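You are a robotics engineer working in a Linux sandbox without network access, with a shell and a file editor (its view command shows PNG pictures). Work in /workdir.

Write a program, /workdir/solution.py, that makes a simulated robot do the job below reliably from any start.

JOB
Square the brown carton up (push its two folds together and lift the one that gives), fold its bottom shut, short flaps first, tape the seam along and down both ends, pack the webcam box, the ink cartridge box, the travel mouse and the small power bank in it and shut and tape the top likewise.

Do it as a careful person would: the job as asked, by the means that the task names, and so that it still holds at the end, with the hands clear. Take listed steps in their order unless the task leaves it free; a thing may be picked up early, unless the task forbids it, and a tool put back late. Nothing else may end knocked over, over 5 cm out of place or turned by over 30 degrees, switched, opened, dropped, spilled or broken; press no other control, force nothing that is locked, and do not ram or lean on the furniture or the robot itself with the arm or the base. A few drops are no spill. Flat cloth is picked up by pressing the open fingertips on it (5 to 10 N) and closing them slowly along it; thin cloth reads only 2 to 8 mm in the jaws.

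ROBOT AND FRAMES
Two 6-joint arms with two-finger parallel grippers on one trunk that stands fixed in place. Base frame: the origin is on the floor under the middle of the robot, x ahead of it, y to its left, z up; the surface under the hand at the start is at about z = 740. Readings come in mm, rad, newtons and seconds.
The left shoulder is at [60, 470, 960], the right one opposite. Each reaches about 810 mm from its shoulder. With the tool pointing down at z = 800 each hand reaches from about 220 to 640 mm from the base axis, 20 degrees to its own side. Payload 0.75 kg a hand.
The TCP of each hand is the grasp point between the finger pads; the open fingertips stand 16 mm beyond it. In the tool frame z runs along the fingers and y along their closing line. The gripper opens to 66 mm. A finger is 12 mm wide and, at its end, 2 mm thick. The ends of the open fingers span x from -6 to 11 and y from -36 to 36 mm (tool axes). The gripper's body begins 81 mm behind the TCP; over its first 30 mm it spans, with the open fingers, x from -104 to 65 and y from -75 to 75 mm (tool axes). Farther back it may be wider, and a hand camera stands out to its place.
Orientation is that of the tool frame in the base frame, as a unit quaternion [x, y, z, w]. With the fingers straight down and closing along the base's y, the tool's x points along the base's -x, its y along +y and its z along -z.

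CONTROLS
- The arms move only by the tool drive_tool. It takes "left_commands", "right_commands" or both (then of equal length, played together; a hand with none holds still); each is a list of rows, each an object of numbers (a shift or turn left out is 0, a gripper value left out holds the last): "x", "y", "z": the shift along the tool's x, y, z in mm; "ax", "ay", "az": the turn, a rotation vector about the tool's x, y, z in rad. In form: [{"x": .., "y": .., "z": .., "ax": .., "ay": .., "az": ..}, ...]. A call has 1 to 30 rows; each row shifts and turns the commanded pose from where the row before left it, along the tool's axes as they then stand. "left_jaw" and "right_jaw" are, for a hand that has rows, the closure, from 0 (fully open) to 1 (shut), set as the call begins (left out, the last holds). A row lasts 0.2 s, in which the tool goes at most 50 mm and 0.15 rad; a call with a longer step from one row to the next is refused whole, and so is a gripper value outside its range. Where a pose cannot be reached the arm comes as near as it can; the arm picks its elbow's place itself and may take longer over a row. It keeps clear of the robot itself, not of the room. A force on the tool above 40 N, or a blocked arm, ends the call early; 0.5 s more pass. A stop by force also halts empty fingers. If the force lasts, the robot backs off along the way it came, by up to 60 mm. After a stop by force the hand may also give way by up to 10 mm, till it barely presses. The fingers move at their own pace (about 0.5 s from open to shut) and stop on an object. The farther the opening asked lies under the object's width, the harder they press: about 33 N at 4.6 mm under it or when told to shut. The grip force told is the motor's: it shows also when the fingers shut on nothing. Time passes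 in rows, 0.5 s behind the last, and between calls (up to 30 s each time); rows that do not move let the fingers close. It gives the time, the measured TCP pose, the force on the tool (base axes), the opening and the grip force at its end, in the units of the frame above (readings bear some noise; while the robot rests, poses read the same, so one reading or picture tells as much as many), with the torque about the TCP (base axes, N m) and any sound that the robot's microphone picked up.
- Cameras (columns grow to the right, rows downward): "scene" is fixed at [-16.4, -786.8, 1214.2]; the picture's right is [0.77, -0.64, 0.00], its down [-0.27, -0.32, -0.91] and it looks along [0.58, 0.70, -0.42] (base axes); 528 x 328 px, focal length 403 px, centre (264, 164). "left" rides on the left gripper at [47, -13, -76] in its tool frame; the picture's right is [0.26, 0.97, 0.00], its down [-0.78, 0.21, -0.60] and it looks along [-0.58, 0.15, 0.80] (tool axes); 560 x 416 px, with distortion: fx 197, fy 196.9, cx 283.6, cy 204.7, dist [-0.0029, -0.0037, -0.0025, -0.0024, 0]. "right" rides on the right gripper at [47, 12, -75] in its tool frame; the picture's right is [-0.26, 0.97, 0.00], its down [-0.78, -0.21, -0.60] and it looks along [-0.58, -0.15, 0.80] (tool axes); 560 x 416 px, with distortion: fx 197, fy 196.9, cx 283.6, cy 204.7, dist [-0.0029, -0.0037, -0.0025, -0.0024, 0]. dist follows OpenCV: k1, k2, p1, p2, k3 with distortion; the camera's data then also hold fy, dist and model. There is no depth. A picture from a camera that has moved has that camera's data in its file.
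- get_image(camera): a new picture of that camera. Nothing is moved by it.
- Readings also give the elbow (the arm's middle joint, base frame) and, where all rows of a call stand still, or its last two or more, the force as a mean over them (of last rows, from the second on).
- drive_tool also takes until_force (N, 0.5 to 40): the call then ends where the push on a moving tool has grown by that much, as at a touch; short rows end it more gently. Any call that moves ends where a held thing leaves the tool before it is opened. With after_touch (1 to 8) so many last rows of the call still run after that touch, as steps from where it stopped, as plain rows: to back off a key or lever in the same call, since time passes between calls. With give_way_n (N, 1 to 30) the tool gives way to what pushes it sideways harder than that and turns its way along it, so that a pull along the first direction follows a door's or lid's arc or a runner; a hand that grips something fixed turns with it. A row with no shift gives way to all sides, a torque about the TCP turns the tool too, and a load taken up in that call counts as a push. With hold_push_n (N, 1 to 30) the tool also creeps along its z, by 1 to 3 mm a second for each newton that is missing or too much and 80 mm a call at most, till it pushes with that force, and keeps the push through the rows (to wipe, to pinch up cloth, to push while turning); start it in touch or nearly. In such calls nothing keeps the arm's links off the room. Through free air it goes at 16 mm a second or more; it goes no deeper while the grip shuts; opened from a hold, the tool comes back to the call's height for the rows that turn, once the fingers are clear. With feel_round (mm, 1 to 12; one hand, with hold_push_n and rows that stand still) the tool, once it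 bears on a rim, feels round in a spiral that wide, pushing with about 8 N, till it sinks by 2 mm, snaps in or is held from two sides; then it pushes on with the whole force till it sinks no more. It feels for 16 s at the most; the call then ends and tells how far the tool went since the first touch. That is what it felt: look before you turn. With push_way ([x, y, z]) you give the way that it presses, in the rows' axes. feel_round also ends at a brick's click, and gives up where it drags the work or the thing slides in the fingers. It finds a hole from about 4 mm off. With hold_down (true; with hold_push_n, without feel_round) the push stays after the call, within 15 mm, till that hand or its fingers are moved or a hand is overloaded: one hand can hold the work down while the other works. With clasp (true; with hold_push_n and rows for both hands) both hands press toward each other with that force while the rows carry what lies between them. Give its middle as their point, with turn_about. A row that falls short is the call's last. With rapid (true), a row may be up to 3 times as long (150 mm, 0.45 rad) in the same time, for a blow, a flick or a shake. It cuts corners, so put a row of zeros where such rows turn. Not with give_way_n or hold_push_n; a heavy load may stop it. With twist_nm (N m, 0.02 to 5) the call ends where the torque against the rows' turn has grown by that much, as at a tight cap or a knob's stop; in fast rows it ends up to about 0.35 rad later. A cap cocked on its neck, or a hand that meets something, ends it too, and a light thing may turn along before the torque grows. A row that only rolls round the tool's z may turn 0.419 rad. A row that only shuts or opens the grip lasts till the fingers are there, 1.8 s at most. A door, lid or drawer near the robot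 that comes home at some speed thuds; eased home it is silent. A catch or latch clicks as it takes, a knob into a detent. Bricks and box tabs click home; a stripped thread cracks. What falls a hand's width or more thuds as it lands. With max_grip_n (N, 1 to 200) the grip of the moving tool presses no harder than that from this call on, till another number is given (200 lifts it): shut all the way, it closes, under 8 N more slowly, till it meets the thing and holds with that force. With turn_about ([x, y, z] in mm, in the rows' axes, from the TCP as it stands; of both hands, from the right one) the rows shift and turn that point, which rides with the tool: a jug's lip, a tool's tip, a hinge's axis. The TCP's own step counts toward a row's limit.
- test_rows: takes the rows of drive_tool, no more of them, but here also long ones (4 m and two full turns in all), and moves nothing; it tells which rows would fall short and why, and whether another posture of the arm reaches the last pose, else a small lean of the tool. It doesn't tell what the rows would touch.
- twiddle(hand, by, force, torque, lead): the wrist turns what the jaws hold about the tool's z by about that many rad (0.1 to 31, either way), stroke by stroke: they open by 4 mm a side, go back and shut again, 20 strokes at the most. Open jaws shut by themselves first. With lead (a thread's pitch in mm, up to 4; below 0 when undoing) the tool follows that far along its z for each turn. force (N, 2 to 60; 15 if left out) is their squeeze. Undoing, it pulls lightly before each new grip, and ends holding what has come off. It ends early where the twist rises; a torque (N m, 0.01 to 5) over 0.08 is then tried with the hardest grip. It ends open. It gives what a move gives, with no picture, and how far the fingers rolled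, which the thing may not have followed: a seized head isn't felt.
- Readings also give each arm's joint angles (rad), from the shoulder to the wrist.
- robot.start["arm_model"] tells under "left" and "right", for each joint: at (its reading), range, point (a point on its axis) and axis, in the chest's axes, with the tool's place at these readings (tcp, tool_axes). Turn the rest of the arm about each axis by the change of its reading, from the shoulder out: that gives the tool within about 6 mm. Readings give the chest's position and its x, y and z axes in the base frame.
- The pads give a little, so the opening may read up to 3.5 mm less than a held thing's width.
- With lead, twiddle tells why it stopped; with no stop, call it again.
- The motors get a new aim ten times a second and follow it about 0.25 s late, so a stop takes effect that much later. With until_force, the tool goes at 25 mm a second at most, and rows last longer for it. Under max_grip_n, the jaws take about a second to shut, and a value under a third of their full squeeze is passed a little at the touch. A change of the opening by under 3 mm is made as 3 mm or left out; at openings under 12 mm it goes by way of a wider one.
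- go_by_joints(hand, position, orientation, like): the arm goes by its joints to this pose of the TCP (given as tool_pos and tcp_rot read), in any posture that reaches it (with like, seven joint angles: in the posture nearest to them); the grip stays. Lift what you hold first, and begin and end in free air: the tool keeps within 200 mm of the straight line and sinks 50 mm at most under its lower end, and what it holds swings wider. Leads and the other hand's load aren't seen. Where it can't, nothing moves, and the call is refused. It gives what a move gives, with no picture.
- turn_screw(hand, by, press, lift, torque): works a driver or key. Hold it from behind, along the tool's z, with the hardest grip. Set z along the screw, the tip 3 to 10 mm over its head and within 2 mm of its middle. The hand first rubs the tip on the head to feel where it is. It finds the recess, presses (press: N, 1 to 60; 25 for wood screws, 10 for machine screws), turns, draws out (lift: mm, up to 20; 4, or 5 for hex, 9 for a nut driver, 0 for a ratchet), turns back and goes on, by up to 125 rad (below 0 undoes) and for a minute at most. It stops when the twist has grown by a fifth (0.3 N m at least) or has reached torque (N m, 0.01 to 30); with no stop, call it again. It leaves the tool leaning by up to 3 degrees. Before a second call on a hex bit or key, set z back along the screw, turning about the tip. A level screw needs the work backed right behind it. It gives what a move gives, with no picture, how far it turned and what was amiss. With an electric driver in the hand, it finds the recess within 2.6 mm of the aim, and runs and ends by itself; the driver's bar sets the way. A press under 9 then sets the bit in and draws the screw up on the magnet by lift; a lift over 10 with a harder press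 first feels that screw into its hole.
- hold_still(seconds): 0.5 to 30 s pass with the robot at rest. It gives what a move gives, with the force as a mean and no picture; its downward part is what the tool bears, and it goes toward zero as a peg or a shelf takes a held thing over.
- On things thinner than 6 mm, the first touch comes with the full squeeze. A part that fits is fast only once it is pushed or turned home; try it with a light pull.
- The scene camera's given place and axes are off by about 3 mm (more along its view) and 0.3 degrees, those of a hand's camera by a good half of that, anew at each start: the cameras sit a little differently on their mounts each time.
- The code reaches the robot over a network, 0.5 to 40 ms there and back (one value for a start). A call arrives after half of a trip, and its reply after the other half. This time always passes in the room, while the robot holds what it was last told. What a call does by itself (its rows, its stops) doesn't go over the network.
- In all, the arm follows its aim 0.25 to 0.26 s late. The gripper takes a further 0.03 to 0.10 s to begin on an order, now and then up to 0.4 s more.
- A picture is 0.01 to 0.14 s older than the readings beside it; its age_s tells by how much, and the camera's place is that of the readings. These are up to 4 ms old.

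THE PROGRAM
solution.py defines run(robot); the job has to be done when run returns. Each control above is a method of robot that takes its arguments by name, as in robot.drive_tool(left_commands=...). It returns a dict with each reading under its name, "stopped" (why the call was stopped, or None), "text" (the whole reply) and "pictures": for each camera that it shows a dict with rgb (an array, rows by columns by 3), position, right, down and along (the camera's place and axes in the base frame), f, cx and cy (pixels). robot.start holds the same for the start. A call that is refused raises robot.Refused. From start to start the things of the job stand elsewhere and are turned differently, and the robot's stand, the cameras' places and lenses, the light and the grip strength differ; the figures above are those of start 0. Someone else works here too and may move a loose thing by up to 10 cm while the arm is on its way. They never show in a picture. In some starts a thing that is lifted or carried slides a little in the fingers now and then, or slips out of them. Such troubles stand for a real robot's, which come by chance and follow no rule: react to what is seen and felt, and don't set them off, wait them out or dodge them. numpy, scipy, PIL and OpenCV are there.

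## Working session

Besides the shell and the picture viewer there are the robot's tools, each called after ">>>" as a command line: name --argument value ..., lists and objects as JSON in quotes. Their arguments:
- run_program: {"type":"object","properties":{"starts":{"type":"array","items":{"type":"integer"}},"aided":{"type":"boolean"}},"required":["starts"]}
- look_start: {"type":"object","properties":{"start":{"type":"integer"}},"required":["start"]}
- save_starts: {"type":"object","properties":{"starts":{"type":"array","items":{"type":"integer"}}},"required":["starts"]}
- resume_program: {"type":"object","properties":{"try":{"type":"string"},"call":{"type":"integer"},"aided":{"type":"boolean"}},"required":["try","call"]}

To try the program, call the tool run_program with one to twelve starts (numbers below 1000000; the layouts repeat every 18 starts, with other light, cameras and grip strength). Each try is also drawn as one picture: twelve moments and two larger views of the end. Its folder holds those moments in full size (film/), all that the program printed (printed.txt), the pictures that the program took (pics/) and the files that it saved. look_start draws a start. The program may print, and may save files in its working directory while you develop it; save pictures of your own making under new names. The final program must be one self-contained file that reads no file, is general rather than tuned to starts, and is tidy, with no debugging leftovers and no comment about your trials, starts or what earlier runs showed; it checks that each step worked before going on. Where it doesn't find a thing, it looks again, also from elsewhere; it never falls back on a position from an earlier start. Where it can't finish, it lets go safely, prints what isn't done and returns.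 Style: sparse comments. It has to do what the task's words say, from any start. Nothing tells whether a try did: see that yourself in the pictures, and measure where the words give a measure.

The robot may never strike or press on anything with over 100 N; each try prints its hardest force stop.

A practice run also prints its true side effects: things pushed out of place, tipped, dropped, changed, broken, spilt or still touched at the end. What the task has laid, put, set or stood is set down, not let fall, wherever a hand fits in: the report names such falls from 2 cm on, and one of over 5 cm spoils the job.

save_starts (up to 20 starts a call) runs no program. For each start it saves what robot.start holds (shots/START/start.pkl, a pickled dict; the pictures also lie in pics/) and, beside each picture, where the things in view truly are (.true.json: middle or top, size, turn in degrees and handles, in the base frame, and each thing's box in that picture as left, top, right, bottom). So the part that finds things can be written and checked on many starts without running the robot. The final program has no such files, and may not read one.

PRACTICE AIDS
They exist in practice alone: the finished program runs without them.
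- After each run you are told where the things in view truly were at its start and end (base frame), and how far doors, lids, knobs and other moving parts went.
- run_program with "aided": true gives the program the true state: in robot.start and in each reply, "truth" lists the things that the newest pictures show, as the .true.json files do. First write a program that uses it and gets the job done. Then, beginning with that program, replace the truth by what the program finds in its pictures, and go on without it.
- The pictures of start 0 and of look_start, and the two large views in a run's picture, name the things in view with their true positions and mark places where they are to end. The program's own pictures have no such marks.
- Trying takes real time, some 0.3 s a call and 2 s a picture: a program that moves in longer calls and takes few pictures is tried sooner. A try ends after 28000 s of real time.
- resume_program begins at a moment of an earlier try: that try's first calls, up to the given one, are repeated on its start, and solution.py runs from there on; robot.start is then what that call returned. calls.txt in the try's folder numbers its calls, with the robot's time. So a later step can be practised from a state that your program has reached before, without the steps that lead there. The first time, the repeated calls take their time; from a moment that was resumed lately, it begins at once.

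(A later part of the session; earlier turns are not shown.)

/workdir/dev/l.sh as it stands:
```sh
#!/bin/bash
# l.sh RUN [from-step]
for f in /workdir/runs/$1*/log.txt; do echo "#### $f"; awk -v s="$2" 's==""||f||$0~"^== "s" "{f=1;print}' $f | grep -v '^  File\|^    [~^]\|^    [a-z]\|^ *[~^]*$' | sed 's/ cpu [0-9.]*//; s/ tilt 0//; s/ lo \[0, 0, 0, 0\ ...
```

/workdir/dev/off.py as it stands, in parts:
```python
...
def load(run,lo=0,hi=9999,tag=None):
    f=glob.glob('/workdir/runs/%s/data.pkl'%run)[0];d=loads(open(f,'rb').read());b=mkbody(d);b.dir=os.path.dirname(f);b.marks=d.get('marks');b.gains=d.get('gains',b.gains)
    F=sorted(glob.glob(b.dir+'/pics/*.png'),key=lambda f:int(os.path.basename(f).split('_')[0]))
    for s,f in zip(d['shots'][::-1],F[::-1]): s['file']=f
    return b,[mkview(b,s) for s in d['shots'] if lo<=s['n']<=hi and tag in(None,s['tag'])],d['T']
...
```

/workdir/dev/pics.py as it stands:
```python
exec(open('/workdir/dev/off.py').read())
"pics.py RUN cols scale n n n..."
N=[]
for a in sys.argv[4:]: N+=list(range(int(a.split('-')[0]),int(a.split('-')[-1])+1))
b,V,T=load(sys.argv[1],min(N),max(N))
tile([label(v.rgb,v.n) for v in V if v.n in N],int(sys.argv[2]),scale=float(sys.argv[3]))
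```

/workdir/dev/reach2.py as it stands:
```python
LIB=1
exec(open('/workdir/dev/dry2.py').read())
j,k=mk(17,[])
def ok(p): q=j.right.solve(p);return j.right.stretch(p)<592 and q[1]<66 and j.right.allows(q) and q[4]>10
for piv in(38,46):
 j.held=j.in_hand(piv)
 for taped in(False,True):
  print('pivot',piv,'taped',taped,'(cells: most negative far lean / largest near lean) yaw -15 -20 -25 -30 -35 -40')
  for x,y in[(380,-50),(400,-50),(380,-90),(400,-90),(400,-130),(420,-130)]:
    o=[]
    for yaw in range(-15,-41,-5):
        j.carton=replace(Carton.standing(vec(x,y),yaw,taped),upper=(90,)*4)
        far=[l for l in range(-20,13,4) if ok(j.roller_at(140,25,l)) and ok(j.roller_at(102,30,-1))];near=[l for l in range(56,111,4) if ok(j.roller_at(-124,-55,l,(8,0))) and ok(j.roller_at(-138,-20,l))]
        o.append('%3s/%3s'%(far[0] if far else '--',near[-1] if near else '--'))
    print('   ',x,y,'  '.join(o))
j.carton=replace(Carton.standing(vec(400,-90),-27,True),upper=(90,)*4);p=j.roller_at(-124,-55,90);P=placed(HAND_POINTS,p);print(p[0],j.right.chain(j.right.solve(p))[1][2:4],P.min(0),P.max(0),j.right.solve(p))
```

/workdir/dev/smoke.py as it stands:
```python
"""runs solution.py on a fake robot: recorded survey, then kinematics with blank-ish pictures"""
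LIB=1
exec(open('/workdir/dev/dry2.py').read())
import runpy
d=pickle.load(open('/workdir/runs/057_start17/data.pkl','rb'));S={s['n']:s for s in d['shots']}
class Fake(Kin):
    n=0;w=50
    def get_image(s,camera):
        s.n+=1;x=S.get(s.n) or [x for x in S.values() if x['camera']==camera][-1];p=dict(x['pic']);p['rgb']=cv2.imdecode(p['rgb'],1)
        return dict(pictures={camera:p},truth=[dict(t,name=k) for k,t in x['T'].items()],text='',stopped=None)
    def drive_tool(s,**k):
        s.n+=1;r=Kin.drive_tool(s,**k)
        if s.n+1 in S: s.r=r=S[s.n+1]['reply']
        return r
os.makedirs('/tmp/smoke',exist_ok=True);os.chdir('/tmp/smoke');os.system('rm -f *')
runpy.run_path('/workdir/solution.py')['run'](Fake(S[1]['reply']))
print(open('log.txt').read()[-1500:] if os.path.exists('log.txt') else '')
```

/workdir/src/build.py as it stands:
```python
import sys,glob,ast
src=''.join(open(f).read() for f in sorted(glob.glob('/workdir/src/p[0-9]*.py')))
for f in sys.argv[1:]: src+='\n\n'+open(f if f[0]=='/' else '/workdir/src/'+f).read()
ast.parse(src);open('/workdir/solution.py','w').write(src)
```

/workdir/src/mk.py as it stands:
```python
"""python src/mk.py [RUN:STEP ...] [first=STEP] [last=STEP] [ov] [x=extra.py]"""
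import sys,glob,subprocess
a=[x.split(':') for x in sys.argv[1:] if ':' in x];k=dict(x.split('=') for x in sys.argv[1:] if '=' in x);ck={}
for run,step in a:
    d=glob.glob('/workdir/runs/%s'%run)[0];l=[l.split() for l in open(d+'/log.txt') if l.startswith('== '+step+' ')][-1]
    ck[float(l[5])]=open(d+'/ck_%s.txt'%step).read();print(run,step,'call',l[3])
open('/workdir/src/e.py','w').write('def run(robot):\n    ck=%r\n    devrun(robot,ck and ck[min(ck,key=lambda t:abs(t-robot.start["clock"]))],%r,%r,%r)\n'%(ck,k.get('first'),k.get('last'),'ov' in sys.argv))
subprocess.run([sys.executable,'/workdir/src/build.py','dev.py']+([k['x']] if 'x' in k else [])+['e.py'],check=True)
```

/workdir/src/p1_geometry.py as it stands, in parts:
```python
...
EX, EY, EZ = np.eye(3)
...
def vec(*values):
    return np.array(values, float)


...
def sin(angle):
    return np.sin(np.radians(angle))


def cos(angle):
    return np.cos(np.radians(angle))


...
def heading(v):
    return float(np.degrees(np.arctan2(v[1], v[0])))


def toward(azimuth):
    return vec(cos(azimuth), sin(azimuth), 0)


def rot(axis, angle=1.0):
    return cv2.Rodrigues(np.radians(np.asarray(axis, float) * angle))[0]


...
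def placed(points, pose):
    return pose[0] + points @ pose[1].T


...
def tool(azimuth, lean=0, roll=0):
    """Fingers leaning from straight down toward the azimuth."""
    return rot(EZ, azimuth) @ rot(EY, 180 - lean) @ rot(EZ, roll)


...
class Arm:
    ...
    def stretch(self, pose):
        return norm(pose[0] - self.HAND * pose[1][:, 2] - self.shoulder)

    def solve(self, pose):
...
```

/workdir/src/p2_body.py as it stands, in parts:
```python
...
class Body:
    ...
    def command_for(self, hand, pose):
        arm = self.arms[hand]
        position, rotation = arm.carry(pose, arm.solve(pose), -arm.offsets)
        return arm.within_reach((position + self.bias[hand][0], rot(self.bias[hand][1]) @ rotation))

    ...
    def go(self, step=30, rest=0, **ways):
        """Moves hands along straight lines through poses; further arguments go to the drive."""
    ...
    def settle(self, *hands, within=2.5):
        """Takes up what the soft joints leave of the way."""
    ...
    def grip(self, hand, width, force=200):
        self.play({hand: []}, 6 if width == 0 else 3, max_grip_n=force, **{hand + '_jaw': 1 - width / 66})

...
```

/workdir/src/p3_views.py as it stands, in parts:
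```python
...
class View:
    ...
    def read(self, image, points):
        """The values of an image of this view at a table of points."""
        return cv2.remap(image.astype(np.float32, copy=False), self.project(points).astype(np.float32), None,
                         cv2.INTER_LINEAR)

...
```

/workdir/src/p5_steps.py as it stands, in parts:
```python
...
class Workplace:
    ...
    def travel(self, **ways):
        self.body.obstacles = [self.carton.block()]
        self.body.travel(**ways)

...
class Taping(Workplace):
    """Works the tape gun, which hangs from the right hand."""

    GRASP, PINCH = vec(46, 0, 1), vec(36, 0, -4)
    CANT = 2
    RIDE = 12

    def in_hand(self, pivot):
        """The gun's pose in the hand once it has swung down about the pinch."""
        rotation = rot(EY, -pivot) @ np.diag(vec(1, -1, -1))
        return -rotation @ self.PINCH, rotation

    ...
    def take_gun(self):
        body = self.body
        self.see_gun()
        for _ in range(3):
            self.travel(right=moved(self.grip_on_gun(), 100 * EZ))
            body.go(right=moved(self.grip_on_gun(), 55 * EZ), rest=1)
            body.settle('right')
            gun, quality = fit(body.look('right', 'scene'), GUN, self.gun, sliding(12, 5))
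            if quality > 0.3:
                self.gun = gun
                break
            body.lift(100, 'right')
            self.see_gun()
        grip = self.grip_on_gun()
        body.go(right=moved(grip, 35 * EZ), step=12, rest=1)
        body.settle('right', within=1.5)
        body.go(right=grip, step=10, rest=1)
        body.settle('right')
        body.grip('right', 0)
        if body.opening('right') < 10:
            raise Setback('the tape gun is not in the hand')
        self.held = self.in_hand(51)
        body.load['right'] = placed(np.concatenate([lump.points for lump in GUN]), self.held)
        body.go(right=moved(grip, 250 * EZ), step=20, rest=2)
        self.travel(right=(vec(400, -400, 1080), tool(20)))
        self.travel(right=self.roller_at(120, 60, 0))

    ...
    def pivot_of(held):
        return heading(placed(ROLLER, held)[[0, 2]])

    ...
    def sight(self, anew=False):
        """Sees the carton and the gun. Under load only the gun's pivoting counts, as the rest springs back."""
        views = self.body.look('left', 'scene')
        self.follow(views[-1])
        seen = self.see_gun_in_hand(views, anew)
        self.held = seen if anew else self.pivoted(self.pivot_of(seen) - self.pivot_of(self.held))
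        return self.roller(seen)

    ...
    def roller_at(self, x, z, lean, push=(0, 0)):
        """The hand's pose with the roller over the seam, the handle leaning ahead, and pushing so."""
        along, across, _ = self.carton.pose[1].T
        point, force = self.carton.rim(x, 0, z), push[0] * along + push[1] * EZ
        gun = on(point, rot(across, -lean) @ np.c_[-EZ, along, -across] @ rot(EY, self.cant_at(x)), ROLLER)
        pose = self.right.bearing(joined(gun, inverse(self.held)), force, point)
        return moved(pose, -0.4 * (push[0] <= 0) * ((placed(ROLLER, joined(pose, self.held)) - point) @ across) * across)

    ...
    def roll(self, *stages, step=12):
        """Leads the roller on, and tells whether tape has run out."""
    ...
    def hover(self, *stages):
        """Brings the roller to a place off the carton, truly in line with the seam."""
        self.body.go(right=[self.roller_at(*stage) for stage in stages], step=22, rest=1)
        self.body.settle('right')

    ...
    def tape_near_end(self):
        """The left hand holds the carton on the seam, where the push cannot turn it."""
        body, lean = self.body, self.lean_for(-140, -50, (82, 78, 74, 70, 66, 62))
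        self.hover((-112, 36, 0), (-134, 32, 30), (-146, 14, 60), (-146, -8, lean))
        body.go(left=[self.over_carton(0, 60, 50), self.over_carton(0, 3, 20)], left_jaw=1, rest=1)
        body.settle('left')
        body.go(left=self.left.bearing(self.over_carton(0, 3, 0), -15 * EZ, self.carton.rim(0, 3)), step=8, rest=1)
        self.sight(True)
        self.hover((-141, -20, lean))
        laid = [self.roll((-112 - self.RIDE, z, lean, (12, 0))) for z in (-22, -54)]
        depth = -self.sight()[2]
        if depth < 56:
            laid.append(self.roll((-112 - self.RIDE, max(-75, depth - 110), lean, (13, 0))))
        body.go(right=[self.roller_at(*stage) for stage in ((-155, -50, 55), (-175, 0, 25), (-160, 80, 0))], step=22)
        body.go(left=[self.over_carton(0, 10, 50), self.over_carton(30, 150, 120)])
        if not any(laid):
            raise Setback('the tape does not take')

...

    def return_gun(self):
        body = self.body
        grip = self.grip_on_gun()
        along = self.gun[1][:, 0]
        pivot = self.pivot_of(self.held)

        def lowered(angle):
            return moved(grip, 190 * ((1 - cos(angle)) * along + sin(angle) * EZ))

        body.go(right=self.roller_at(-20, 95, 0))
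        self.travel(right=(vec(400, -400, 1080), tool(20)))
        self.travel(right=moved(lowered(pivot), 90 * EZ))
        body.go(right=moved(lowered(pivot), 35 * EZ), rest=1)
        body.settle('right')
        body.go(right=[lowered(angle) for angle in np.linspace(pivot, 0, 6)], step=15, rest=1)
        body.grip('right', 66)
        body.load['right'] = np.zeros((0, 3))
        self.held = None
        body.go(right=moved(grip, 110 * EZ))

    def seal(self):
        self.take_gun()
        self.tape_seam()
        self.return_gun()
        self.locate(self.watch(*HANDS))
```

View /workdir/v/a.png

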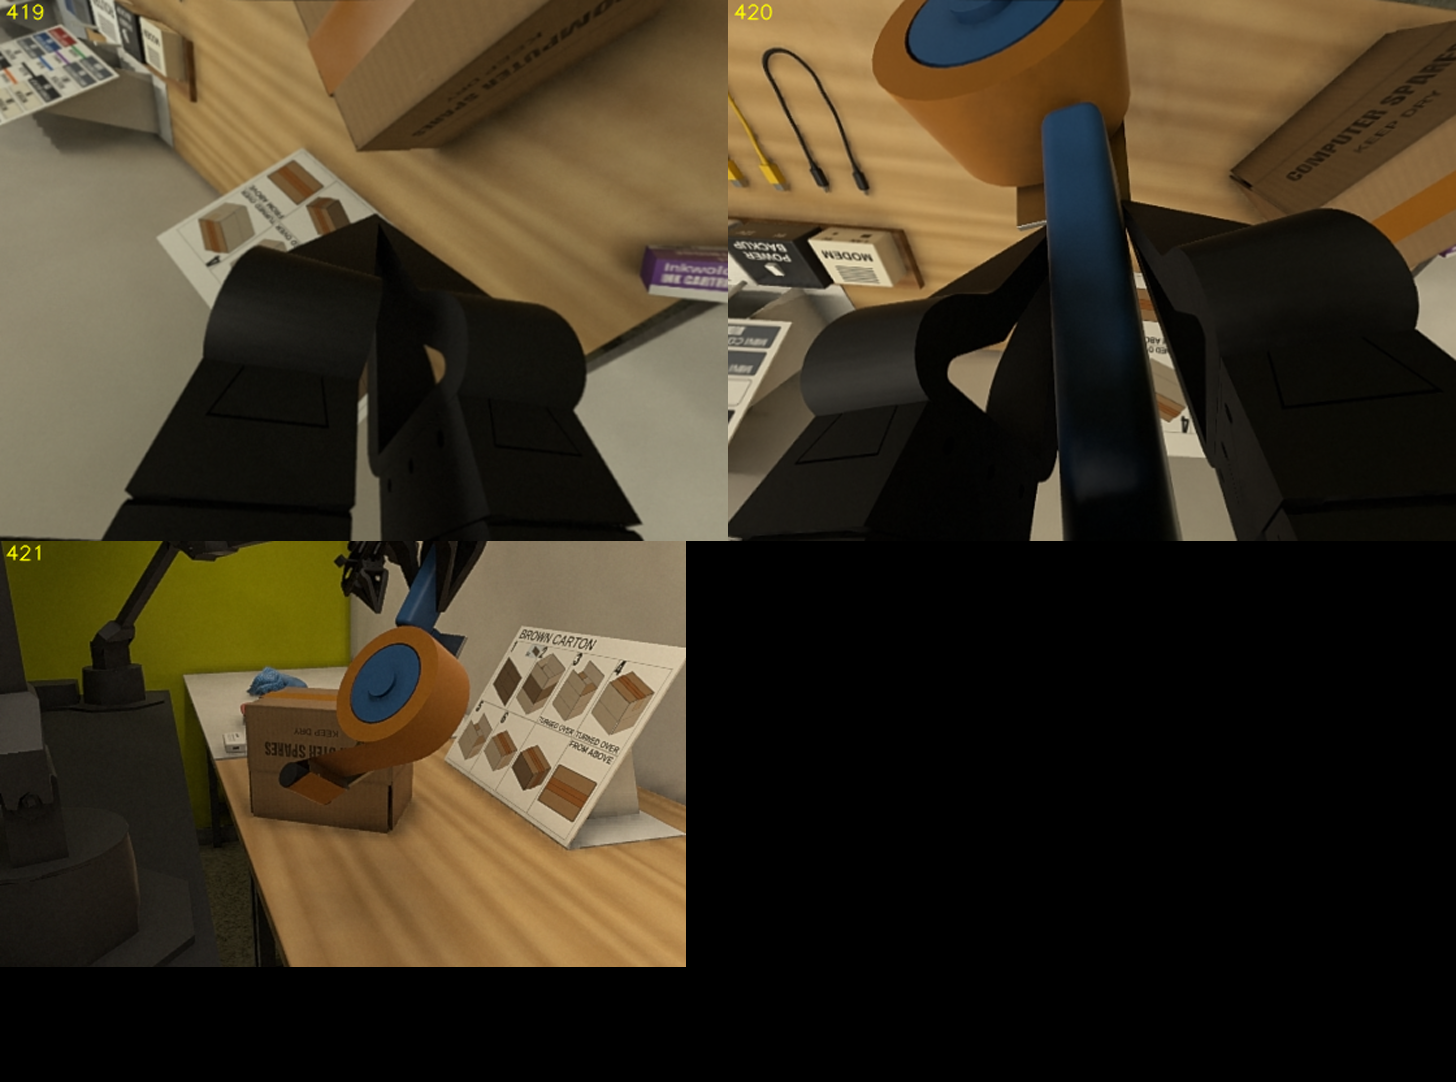

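View /workdir/runs/070_start17/film.png

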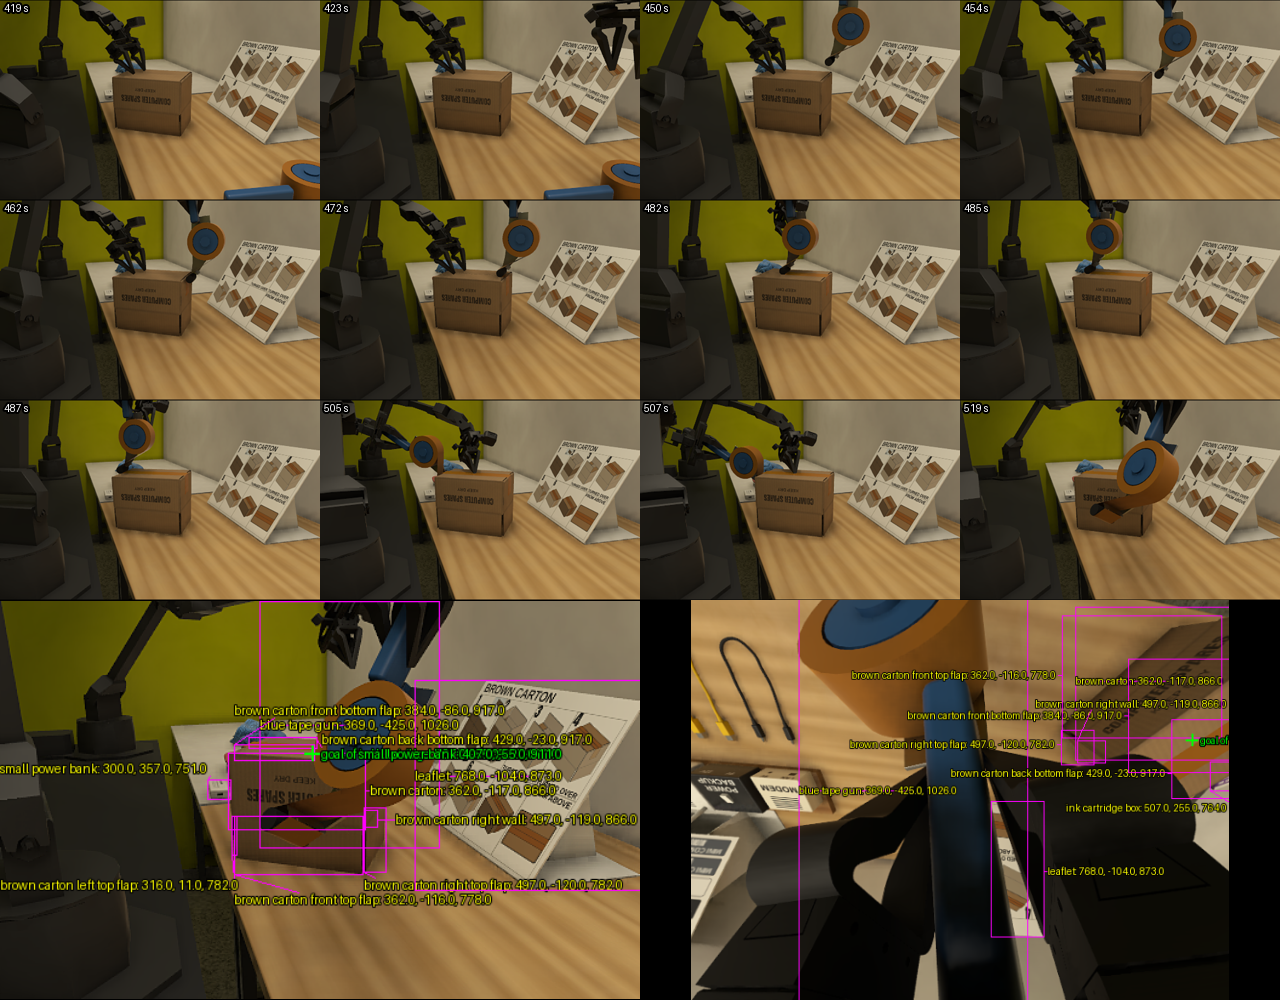

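```bash
cd /workdir; export OMP_NUM_THREADS=1 OPENBLAS_NUM_THREADS=1
python - <<'E'
import re
s=open('src/p5_steps.py').read()
s=s.replace("GRASP, PINCH = vec(46, 0, 1), vec(36, 0, -4)","GRASP, PINCH = vec(46, 0, 1), vec(32, 0, -3)")
a=s.index("    def return_gun(self):");b=s.index("    def seal(self):")
s=s[:a]+'''    def return_gun(self):
        """Sets the roller down first, so that the gun swings back to level."""
        body, lean = self.body, 24
        pitch = self.pivot_of(self.held) - lean

        def lowered(skew, angle, height=0):
            yaw = heading(self.gun[1][:, 0]) + skew
            roller = placed(vec(100, 0, height - 3), self.gun) + 140 * toward(yaw)
            return roller + 208 * (sin(angle) * EZ - cos(angle) * toward(yaw)), tool(yaw, lean, 180)

        def is_handy(skew):
            rolls = [self.right.solve(body.command_for('right', lowered(skew, *stage)))[5]
                     for stage in ((pitch, 90), (pitch, 0), (0, 0), (0, 100))]
            return np.ptp(rolls) < 90 and np.abs(rolls).max() < 168

        skew = next(filter(is_handy, sorted(range(-21, 22, 3), key=abs)), 0)
        body.go(right=self.roller_at(-20, 95, 0))
        self.travel(right=(vec(400, -400, 1080), tool(20)))
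        self.travel(right=lowered(skew, pitch, 90))
        body.go(right=lowered(skew, pitch, 35), rest=1)
        body.settle('right')
        body.go(right=[lowered(skew, angle) for angle in np.linspace(pitch, 0, 4)], step=15, rest=1)
        body.grip('right', 66)
        body.load['right'] = np.zeros((0, 3))
        self.held = None
        body.go(right=lowered(skew, 0, 100))

'''+s[b:]
s=s.replace("self.held = self.in_hand(51)","self.held = self.in_hand(52)")
open('src/p5_steps.py','w').write(s)
s=open('dev/reach2.py').read().replace("for piv in(38,46):","for piv in(52,):").replace("[(380,-50),(400,-50),(380,-90),(400,-90),(400,-130),(420,-130)]","[(380,-20),(400,-20),(380,-50),(400,-50),(380,-90),(400,-90),(400,-130)]").replace("j.roller_at(-124,-55,l,(8,0))","j.roller_at(-124,-40,l,(12,0))")
open('dev/reach2.py','w').write(s)
E
python src/build.py; python dev/reach2.py; python dev/dry2.py seal 0 7 17 2>&1 | grep -i 'seal\|start\|fail\|error\|Setb'
```

```text
pivot 52 taped False (cells: most negative far lean / largest near lean) yaw -15 -20 -25 -30 -35 -40
    380 -20  --/108   --/100    8/ 92    4/ 68   -4/ --  -20/ --
    400 -20  --/108   --/104   --/ 92    8/ 72    4/ --   -8/ --
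    380 -50  --/108    8/108    4/100   -4/ 88  -12/ 60  -20/ --
    400 -50  --/108   --/108    8/100    4/ 92   -4/ 64  -16/ --
    380 -90   8/108    4/108    0/108   -8/100  -16/ 88  -20/ 64
    400 -90  --/108    8/108    4/108    0/100   -8/ 92  -20/ 68
    400 -130   8/108    4/108    0/108   -4/108  -12/100  -20/ 92
pivot 52 taped True (cells: most negative far lean / largest near lean) yaw -15 -20 -25 -30 -35 -40
    380 -20   4/ 96    0/ 88   -4/ 80  -16/ 72  -20/ --  -20/ --
    400 -20   8/ 96    4/ 92    0/ 84   -8/ 72  -16/ 56  -20/ --
    380 -50   0/100   -4/ 92   -8/ 88  -20/ 80  -20/ 68  -20/ --
    400 -50   4/100    0/ 96   -4/ 88  -12/ 80  -20/ 68  -20/ --
    380 -90  -4/100   -8/ 96  -12/ 92  -20/ 88  -20/ 80  -20/ 68
    400 -90   0/100   -4/100   -8/ 96  -16/ 88  -20/ 80  -20/ 72
    400 -130   0/104   -8/100  -12/100  -16/ 96  -20/ 88  -20/ 80
[105.4  55.4 820.9] [[ -27.9 -187.5 1037.8]
 [ -89.4   10.4  820.9]] [-116.8  -28.2  745.9] [123.3 147.9 895.9] [107.3  64.   72.2 -86.9  93.   46.4]
start 0
seal              t 328 gap  38 l q2<30 q3<106 q4 -30..25 q5>34 q6 -3..64 str 505 low 128 jump 7 | r q2<45 q3<131 q4 -87..61 q5>9 q6 -43..166 str 595 low 10 jump 11
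start 7
seal              t 332 gap  38 l q2<30 q3<106 q4 -30..25 q5>34 q6 -3..64 str 505 low 128 jump 7 | r q2<45 q3<123 q4 -87..26 q5>13 q6 -166..43 str 595 low 10 jump 11
start 17
seal FAILED y: f()
  File "/workdir/src/p5_steps.py", line 754, in seal
    raise Setback('a pose is out of reach')
Setback: a pose is out of reach
```

```bash
cd /workdir; export OMP_NUM_THREADS=1 OPENBLAS_NUM_THREADS=1
cat > dev/g9.py <<'E'
LIB=1
exec(open('/workdir/dev/dry2.py').read())
import glob
for st in range(18):
    T={t['name']:t for f in glob.glob('/workdir/shots/%d/pics/*.true.json'%st) for t in (lambda d:d if isinstance(d,list) else d.get('things',d.get('truth')))(json.load(open(f)))}
    g=T.get('blue tape gun')
    if not g: print(st,'none');continue
    h=vec(*g['handles'][0]);d=vec(*g['centre'])-h;gun=(h,rot(EZ,heading(d)-10.4));arm=Arm('right');o=[]
    for lean in (24,16):
      def lowered(skew, angle, height=0):
            yaw = heading(gun[1][:, 0]) + skew
            roller = placed(vec(100, 0, height - 3), gun) + 140 * toward(yaw)
            return roller + 208 * (sin(angle) * EZ - cos(angle) * toward(yaw)), tool(yaw, lean, 180)
      o.append(' '.join('%4.0f/%2.0f/%3.0f'%(*arm.solve(p)[[5,4]],arm.stretch(p)) for p in (lowered(0,*s) for s in((52-lean,90),(52-lean,0),(0,0),(0,100)))))
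    print(st,h[:2],round(heading(gun[1][:,0])),' | '.join(o))
E
grep -n "import json" dev/off.py || sed -i '1a import json' dev/g9.py; python dev/g9.py
```

```text
0 none
1 none
2 none
3 none
4 [ 362. -544.] -10  174/41/336  172/21/299   40/ 3/262  171/21/276 |  176/56/389  175/39/349  170/11/288  174/32/304
5 none
6 [ 341. -504.] 12  152/42/314  141/23/273   49/10/237  138/23/253 |  160/56/366  157/38/322  129/10/261  152/32/279
7 none
8 none
9 none
10 none
11 [ 344. -568.] -4  157/42/328  149/23/290   58/ 8/253  145/23/268 |  163/56/380  161/39/339  141/11/278  157/32/295
12 [ 323. -519.] 10  150/43/301  137/23/259   41/11/222  134/24/239 |  158/56/353  155/38/308  120/10/246  149/32/265
13 none
14 [ 365. -627.] 35  102/58/376   91/43/343   67/30/323   87/44/335 |  115/65/409  109/49/371   88/29/333  101/46/347
15 none
16 none
17 none
```

```bash
cd /workdir; export OMP_NUM_THREADS=1 OPENBLAS_NUM_THREADS=1
python - <<'E'
s=open('src/p5_steps.py').read()
a=s.index("    def return_gun(self):");b=s.index("    def seal(self):")
s=s[:a]+'''    def lowering(self, skew, lean):
        """The hand's way in laying the gun down, roller first, so that it swings back to level."""
        yaw, pitch = heading(self.gun[1][:, 0]) + skew, self.pivot_of(self.held) - lean
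        roller = placed(vec(100, 0, -3), self.gun) + 140 * toward(yaw)
        stages = [(pitch, 80), (pitch, 35)] + [(angle, 0) for angle in np.linspace(pitch, 0, 5)] + [(0, 100)]
        return [(roller + (208 * sin(angle) + height) * EZ - 208 * cos(angle) * toward(yaw), tool(yaw, lean, 180))
                for angle, height in stages]

    def return_gun(self):
        body = self.body

        def merit(way):
            twist = np.ptp([self.right.solve(pose)[5] for pose in way])
            return min(-10, 90 - twist, *map(self.right.ease, way))

        way = max((self.lowering(skew, lean) for skew in sorted(range(-20, 21, 4), key=abs) for lean in (12, 0, 24)),
                  key=merit)
        body.go(right=self.roller_at(-20, 95, 0))
        self.travel(right=(vec(400, -400, 1080), tool(20)))
        self.travel(right=way[0])
        body.go(right=way[1], rest=1)
        body.settle('right')
        body.go(right=way[2:-1], step=15, rest=1)
        body.grip('right', 66)
        body.load['right'] = np.zeros((0, 3))
        self.held = None
        body.go(right=way[-1])

'''+s[b:]
s=s.replace('''        laid = [self.roll((-112 - self.RIDE, z, lean, (12, 0))) for z in (-22, -54)]
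        depth = -self.sight()[2]
        if depth < 56:
            laid.append(self.roll((-112 - self.RIDE, max(-75, depth - 110), lean, (13, 0))))''','''        laid = [self.roll((-112 - self.RIDE, z, lean, (12, 0))) for z in (-18, -44)]
        depth = -self.sight()[2]
        if depth < 56 or not any(laid):
            laid.append(self.roll((-112 - self.RIDE, max(-70, depth - 114), lean, (14, 0))))''')
s=s.replace("self.hover((-141, -20, lean))","self.hover((-141, -18, lean))")
open('src/p5_steps.py','w').write(s)
E
python src/build.py;  python dev/dry2.py seal 0 3 7 8 14 17 2>&1 | grep -i 'seal\|start\|fail\|error\|Setb'; python src/mk.py 059_start17:seal 061_start0:seal ov; python dev/smoke.py 2>&1 | tail -3
```

```text
start 0
seal              t 329 gap  38 l q2<30 q3<106 q4 -30..25 q5>34 q6 -3..64 str 505 low 128 jump 7 | r q2<45 q3<123 q4 -87..26 q5>22 q6 -43..166 str 595 low 10 jump 11
start 3
seal              t 403 gap  62 l q2<33 q3<103 q4 -28..26 q5>35 q6 -3..61 str 523 low 127 jump 7 | r q2<46 q3<104 q4 -90..26 q5>50 q6 -43..116 str 617 low 10 jump 11
start 7
seal              t 333 gap  38 l q2<30 q3<106 q4 -30..25 q5>34 q6 -3..64 str 505 low 128 jump 7 | r q2<45 q3<114 q4 -87..26 q5>27 q6 -166..44 str 595 low 10 jump 11
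start 8
seal              t 313 gap  38 l q2<30 q3<106 q4 -30..25 q5>34 q6 -3..64 str 505 low 128 jump 7 | r q2<45 q3<118 q4 -87..26 q5>25 q6 -43..162 str 595 low 10 jump 11
start 14
seal              t 345 gap  38 l q2<30 q3<106 q4 -30..25 q5>34 q6 -3..64 str 505 low 128 jump 7 | r q2<45 q3<123 q4 -87..26 q5>30 q6 -43..125 str 595 low 10 jump 11
start 17
seal              t 298 gap  38 l q2<30 q3<106 q4 -30..25 q5>34 q6 -3..64 str 505 low 128 jump 7 | r q2<45 q3<110 q4 -87..26 q5>29 q6 -171..44 str 595 low 10 jump 11
059_start17 seal call 333
061_start0 seal call 186
   true [ 445.1 -229.5  746.2] yaw -78.0 tilt 1 sh 2 up [0, 0, 0, 0] lo [0, 0, 0, 0]
end call 85 clock 30.1 real 41
```

>>> resume_program --try "059_start17" --call 333 --aided true

```text
start 17: the program ran to its end; ended at 775 s after 254 calls; force stops 1, the hardest at 40 N; side effects: spares carton right top is still touched; spares carton front top is still touched; picture: runs/071_start17/film.png
truly, at the start (base frame, mm): brown carton middle [430.0, -156.0, 742.0], turned -78.0 degrees; webcam box middle [330.0, 61.0, 765.0], turned -174.0 degrees; brown carton inside top [386.0, -165.0, 818.0], turned -78.0 degrees; ink cartridge box middle [507.0, 255.0, 764.0], turned 125.0 degrees; travel mouse middle [452.0, 78.0, 756.0], turned -115.0 degrees; small power bank middle [588.0, 127.0, 751.0], turned 7.0 degrees; brown carton left wall middle [422.0, -122.0, 748.0], turned to 2.0 degrees (shut 90.0, open 0.0); brown carton left bottom flap middle [339.0, -139.0, 748.0], turned to 0.0 degrees (shut 90.0, open 0.0); brown carton back bottom flap middle [374.0, -321.0, 751.0], turned to 0.0 degrees (shut 90.0, open 0.0); brown carton front bottom flap middle [343.0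, -175.0, 742.0], turned to 0.0 degrees (shut 90.0, open 0.0); brown carton back wall middle [461.0, -303.0, 751.0], turned to 178.0 degrees (shut 90.0, open 0.0); brown carton left top flap middle [505.0, -104.0, 748.0], turned to 0.0 degrees (shut 90.0, open 0.0); brown carton right bottom flap middle [385.0, -355.0, 744.0], turned to -0.0 degrees (shut 90.0, open 0.0); brown carton right wall middle [468.0, -337.0, 744.0], turned to 2.0 degrees (shut 90.0, open 0.0); brown carton front top flap middle [517.0, -138.0, 742.0], turned to 0.0 degrees (shut 90.0, open 0.0); brown carton back top flap middle [548.0, -284.0, 751.0], turned to 0.0 degrees (shut 90.0, open 0.0)
truly, at the end (base frame, mm): brown carton middle [415.0, 41.0, 792.0], turned -21.0 degrees; webcam box middle [424.0, -70.0, 772.0], turned -115.0 degrees; brown carton inside top [388.0, -30.0, 748.0], turned -21.0 degrees; ink cartridge box middle [365.0, -39.0, 767.0], turned 68.0 degrees; travel mouse middle [433.0, -70.0, 814.0], turned -23.0 degrees; small power bank middle [369.0, -44.0, 803.0], turned -112.0 degrees; brown carton right top flap middle [456.0, -56.0, 834.0], turned to 96.9 degrees (shut 90.0, open 0.0); brown carton front top flap middle [406.0, 17.0, 870.0], turned to 44.2 degrees (shut 90.0, open 0.0); brown carton right wall middle [491.0, -70.0, 792.0], turned to 90.3 degrees (shut 90.0, open 0.0); brown carton left top flap middle [318.0, -4.0, 839.0], turned to 89.8 degrees (shut 90.0, open 0.0); brown carton back top flap middle [359.0, -103.0, 881.0], turned to -2.0 degrees (shut 90.0, open 0.0); brown carton back wall middle [359.0, -102.0, 792.0], turned to 89.7 degrees (shut 90.0, open 0.0); brown carton front bottom flap middle [401.0, 6.0, 742.0], turned to 90.0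 degrees (shut 90.0, open 0.0); brown carton back bottom flap middle [373.0, -66.0, 742.0], turned to 90.0 degrees (shut 90.0, open 0.0); brown carton left wall middle [283.0, 10.0, 792.0], turned to 90.3 degrees (shut 90.0, open 0.0); brown carton left bottom flap middle [318.0, -4.0, 745.0], turned to 89.7 degrees (shut 90.0, open 0.0)
truly, parts that move: brown carton left wall turns from 90 (shut) to 0 (open) degrees: 2 at the start, 2 to 90.3 on the way, 90.3 at the end; brown carton left bottom flap turns from 90 (shut) to 0 (open) degrees: 0 at the start, 0 to 90.5 on the way, 89.7 at the end; brown carton back bottom flap turns from 90 (shut) to 0 (open) degrees: 0 at the start, 0 to 90.4 on the way, 90 at the end; brown carton front bottom flap turns from 90 (shut) to 0 (open) degrees: 0 at the start, 0 to 90.3 on the way, 90 at the end; brown carton back wall turns from 90 (shut) to 0 (open) degrees: 178 at the start, 89.7 to 178 on the way, 89.7 at the end; brown carton left top flap turns from 90 (shut) to 0 (open) degrees: 0 at the start, 0 to 151.8 on the way, 89.8 at the end; brown carton right bottom flap turns from 90 (shut) to 0 (open) degrees: -0 at the start, -0 to 90.5 on the way, 89.7 at the end; brown carton right wall turns from 90 (shut) to 0 (open) degrees: 2 at the start, 2 to 90.3 on the way, 90.3 at the end
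```

```bash
cd /workdir; export OMP_NUM_THREADS=1 OPENBLAS_NUM_THREADS=1; dev/l.sh 071 seal | grep -v 'gun q' | cut -c1-200; python dev/dry2.py seal2 3 | cut -c1-200
```

```text
#### /workdir/runs/071_start17/log.txt

== seal call 333 clock 419.2 real 0
 351 451s locate q 0.80 [399.9 -53.6 866.5] yaw -35.1 sh 90 up [90,90,90,88]  err [-1. 1.1] 1.2
 361 462s roll [124,-22,0,[-8,0]] True [100. 5. -18.5] op 24 F [ 4. -3. -7.]
 364 463s roll [124,-11.0,0,[-8,0]] True [ 98.8 3.7 -10.1] op 24 F [ 2. -5. -11.]
 374 472s roll [90,12,-1,[0,-15]] True [98.7 4.1 11.4] op 22 F [ 9. 4. 11.]
 !! 377 474.3 None ['heard: rip,rip']
 377 474s roll [25,12,0,[0,-15]] True [35.8 -0.2 11.6] op 22 F [ 8. 4. 10.]
 383 482s roll [-40.0,12,0,[0,-15]] True [-28.8 0.5 11.7] op 22 F [ 7. 5. 12.]
 388 485s roll [-95.0,12,0,[0,-15]] True [-85. 0.8 11.6] op 22 F [ 6. 6. 11.]
 393 488s roll [-113.0,12,0,[0,-15]] True [-106.6 -2.5 11.5] op 22 F [ 0. -4. 4.]
 408 507s roll [-124,-18,74,[12,0]] True [-109. 1.8 -7.9] op 25 F [-10. 24. -7.]
 411 508s roll [-124,-44,74,[12,0]] True [-104.2 -2.3 -32.1] op 26 F [-11. 25. -7.]
 !! 416 513.3 None ['heard: snap']
 429 539s locate q 0.55 [402.9 -53.3 866.5] yaw -35.4 sh 90 up [90,90,90,88]  err [-1.1 -1.6] -0.1
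== tip call 429 clock 538.6 real 193
 446 566s locate q 0.57 [ 382. -138.7 818.7] yaw 0.4 sh 90 up [0,0,0,0] lo [90,90,90,90]  err [-0.9 -1.2] -0.1
== stand2 call 446 clock 565.7 real 227
== pack call 455 clock 588.2 real 246
 459 591s locate q 0.59 [381.7 -20.7 792.4] yaw -30.8 sh 90 up [0,0,0,0] lo [90,90,90,90]  err [-0.8 -2.9] -0.1
 461 594s item ink ca 140 ([507.0,253.0],125) ('err',[0.0,-2.0],0,0)
 463 596s item ink ca 140 ([508.0,253.0],126) ('err',[1.0,-2.0],1,0)
 468 601s still True q 0.80 [ 1.1 -1.8]
 485 626s locate q 0.57 [381.9 -20.7 792.4] yaw -30.8 sh 90 up [0,0,0,0] lo [90,90,90,90]  err [-0.6 -2.9] -0.2
 487 630s item webcam 140 ([494.0,396.0],90) ('err',[2.0,-2.0],-1,0)
 489 631s item webcam 140 ([494.0,397.0],91) ('err',[2.0,-1.0],0,0)
 493 638s still True q 0.78 [ 2. -1.4]
 512 668s locate q 0.57 [381.8 -21. 792.4] yaw -30.9 sh 90 up [0,0,0,0] lo [90,90,90,90]  err [-1.4 -2.4] -0.3
 514 671s item travel 140 ([397.0,346.0],95) ('err',[1.0,-2.0],1,0)
 516 673s item travel 140 ([396.0,347.0],95) ('err',[-0.0,-1.0],1,0)
 521 679s still True q 0.82 [-0.1 -1.1]
 539 704s locate q 0.57 [381.8 -21.3 792.4] yaw -31.0 sh 90 up [0,0,0,0] lo [90,90,90,90]  err [-1.5 -2.7] -0.4
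 541 707s item small 140 ([302.0,355.0],87) ('err',[2.0,-2.0],0,0)
 543 708s item small 140 ([302.0,356.0],87) ('err',[2.0,-1.0],0,0)
 548 715s still True q 0.68 [ 1.8 -1.1]
== close2 call 562 clock 736.5 real 401
 566 740s flaps q 0.56 [382.1 -20.5 792.4] yaw -31.0 sh 90 up [-1,-3,1,-1] lo [90,90,90,90]  err [-1.2 -2. ] -0.4 sh 90 [-0. -0. 1. -2.]
 !! 584 774.5 stopped in row 4 (left hand): the force on the tool passed its limit at 40 N (the readings are from after the stop); the commanded pose is now the measured one ['stopped in row 4 (left h
FAILED close2 ^^^^^^^^^^^^^^^^^^^^^^^^^^^^^^^^^^^^^^^^^^^^^^^^^^^^^^^^^^^^^^^^^^^^^^^
 for hand,x in places.items()})
<run_path>.Setback: stopped in row 4 (left hand): the force on the tool passed its limit at 40 N (the readings are from after the stop); the commanded pose is now the measured one
 true [387.1 -30.3 792.4] yaw -21.0 sh 90 up [90,97,44,-2] lo [90,90,90,90]
end call 587 clock 774.5 real 452

start 3
clear             t 161 gap 999 l q2<56 q3<136 q4 -20..33 q5>27 q6 -97..116 str 565 low 1 jump 8 | r q2<55 q3<146 q4 -0..37 q5>33 q6 -96..0 str 559 low 22 jump 9
     [('ink', [524.0, 268.0], -65), ('web', [620.0, 268.0], -65), ('tra', [348.0, 460.0], -90), ('sma', [396.0, 316.0], -65)]
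 drag             t 178 gap  13 l q2<58 q3<133 q4 -0..2 q5>32 q6 -4..0 str 553 low -5 jump 5 | r q2<38 q3<146 q4 -0..37 q5>5 q6 -96..0 str 446 low -4 jump 9
 pop              t 186 gap 999 l q2<38 q3<106 q4 5..57 q5>26 q6 -6..10 str 412 low -26 jump 3 | r q2<34 q3<131 q4 6..49 q5>46 q6 -132..-15 str 387 low -5 jump 9
square            t 221 gap  16 l q2<43 q3<121 q4 2..103 q5>26 q6 -57..55 str 577 low -33 jump 11 | r q2<29 q3<112 q4 2..46 q5>49 q6 -122..-4 str 448 low 38 jump 9
stand             t 236 gap  31 l q2<35 q3<105 q4 -92..-7 q5>52 q6 2..45 str 573 low 121 jump 9
 fold_short_flaps t 255 gap  22 l q2<37 q3<92 q4 -16..9 q5>49 q6 -53..36 str 537 low 125 jump 8 | r q2<48 q3<111 q4 2..30 q5>58 q6 -42..-4 str 586 low 125 jump 7
 fold_long_flaps  t 269 gap   5 l q2<34 q3<92 q4 -7..31 q5>46 q6 -41..41 str 534 low 139 jump 5 | r q2<26 q3<113 q4 2..25 q5>26 q6 -30..61 str 554 low 139 jump 7
 fold_long_flaps  t 278 gap   5 r q2<21 q3<107 q4 22..29 q5>30 q6 42..53 str 465 low 139 jump 4
close             t 289 gap  30 l q2<32 q3<90 q4 -30..30 q5>41 q6 34..54 str 535 low 154 jump 7 | r q2<18 q3<104 q4 2..26 q5>34 q6 -4..54 str 463 low 164 jump 5
 take_gun         t 316 gap 165 r q2<46 q3<101 q4 0..23 q5>58 q6 -35..116 str 594 low 14 jump 7
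 tape_far_end     t 330 gap  70 r q2<40 q3<59 q4 20..24 q5>63 q6 -43..-33 str 597 low 304 jump 10
 tape_top         t 356 gap  62 l q2<27 q3<103 q4 -28..25 q5>35 q6 36..51 str 500 low 177 jump 7 | r q2<44 q3<74 q4 10..26 q5>59 q6 -37..-17 str 617 low 352 jump 11
 tape_near_end    t 378 gap  84 l q2<33 q3<93 q4 18..26 q5>36 q6 45..61 str 523 low 127 jump 5 | r q2<44 q3<93 q4 -90..12 q5>55 q6 -17..45 str 547 low 96 jump 9
seal              t 403 gap 135 l q2<19 q3<92 q4 2..25 q5>58 q6 -3..44 str 521 low 280 jump 2 | r q2<43 q3<104 q4 0..21 q5>50 q6 -28..114 str 587 low 10 jump 7
tip               t 425 gap 105 l q2<41 q3<94 q4 1..57 q5>42 q6 -98..-2 str 562 low 137 jump 7 | r q2<47 q3<122 q4 3..102 q5>46 q6 -158..-5 str 414 low 2 jump 9
stand2            t 443 gap 144 l q2<45 q3<114 q4 -26..145 q5>11 q6 -72..55 str 560 low 121 jump 11
 stow             t 472 gap 144 l q2<55 q3<111 q4 -22..32 q5>36 q6 -91..43 str 585 low 26 jump 8
 stow             t 502 gap 999 l q2<60 q3<111 q4 0..25 q5>50 q6 -91..-1 str 585 low 26 jump 8
 stow             t 534 gap 999 l q2<57 q3<136 q4 1..41 q5>39 q6 -138..-4 str 585 low 4 jump 9
 stow             t 563 gap 999 l q2<53 q3<130 q4 1..61 q5>21 q6 -106..-3 str 585 low 3 jump 8
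pack              t 563 gap 999 
 fold_short_flaps t 583 gap  22 l q2<37 q3<111 q4 -6..19 q5>32 q6 -70..-4 str 566 low 51 jump 8 | r q2<50 q3<121 q4 2..30 q5>49 q6 -39..-4 str 570 low 78 jump 6
 fold_long_flaps  t 595 gap   8 l q2<37 q3<89 q4 0..44 q5>42 q6 -57..17 str 501 low 65 jump 5
 fold_long_flaps  t 608 gap   6 r q2<49 q3<115 q4 10..23 q5>16 q6 -19..69 str 587 low 65 jump 9
close2            t 619 gap  40 l q2<34 q3<104 q4 -36..42 q5>22 q6 11..52 str 495 low 80 jump 10 | r q2<26 q3<115 q4 2..19 q5>19 q6 -4..71 str 438 low 90 jump 6
 take_gun         t 646 gap 999 r q2<46 q3<112 q4 0..17 q5>53 q6 -28..116 str 578 low 14 jump 7
 tape_far_end     t 656 gap  96 r q2<37 q3<67 q4 19..28 q5>53 q6 -39..-29 str 588 low 220 jump 6
 tape_top         t 675 gap  36 l q2<27 q3<111 q4 -31..39 q5>18 q6 7..47 str 441 low 103 jump 10 | r q2<29 q3<81 q4 7..22 q5>44 q6 -35..-14 str 565 low 271 jump 5
 tape_near_end    t 697 gap  92 l q2<37 q3<99 q4 34..39 q5>31 q6 21..34 str 514 low 56 jump 4 | r q2<59 q3<81 q4 -78..6 q5>44 q6 -11..42 str 585 low 88 jump 10
seal2             t 721 gap 144 l q2<26 q3<111 q4 2..34 q5>50 q6 -4..24 str 510 low 206 jump 2 | r q2<43 q3<115 q4 0..15 q5>50 q6 -21..114 str 551 low 10 jump 5
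```

```bash
cd /workdir; export OMP_NUM_THREADS=1 OPENBLAS_NUM_THREADS=1; python dev/pics.py 071_start17 3 0.9 427-429 564-566 585-587
```

```text
(no output)
```

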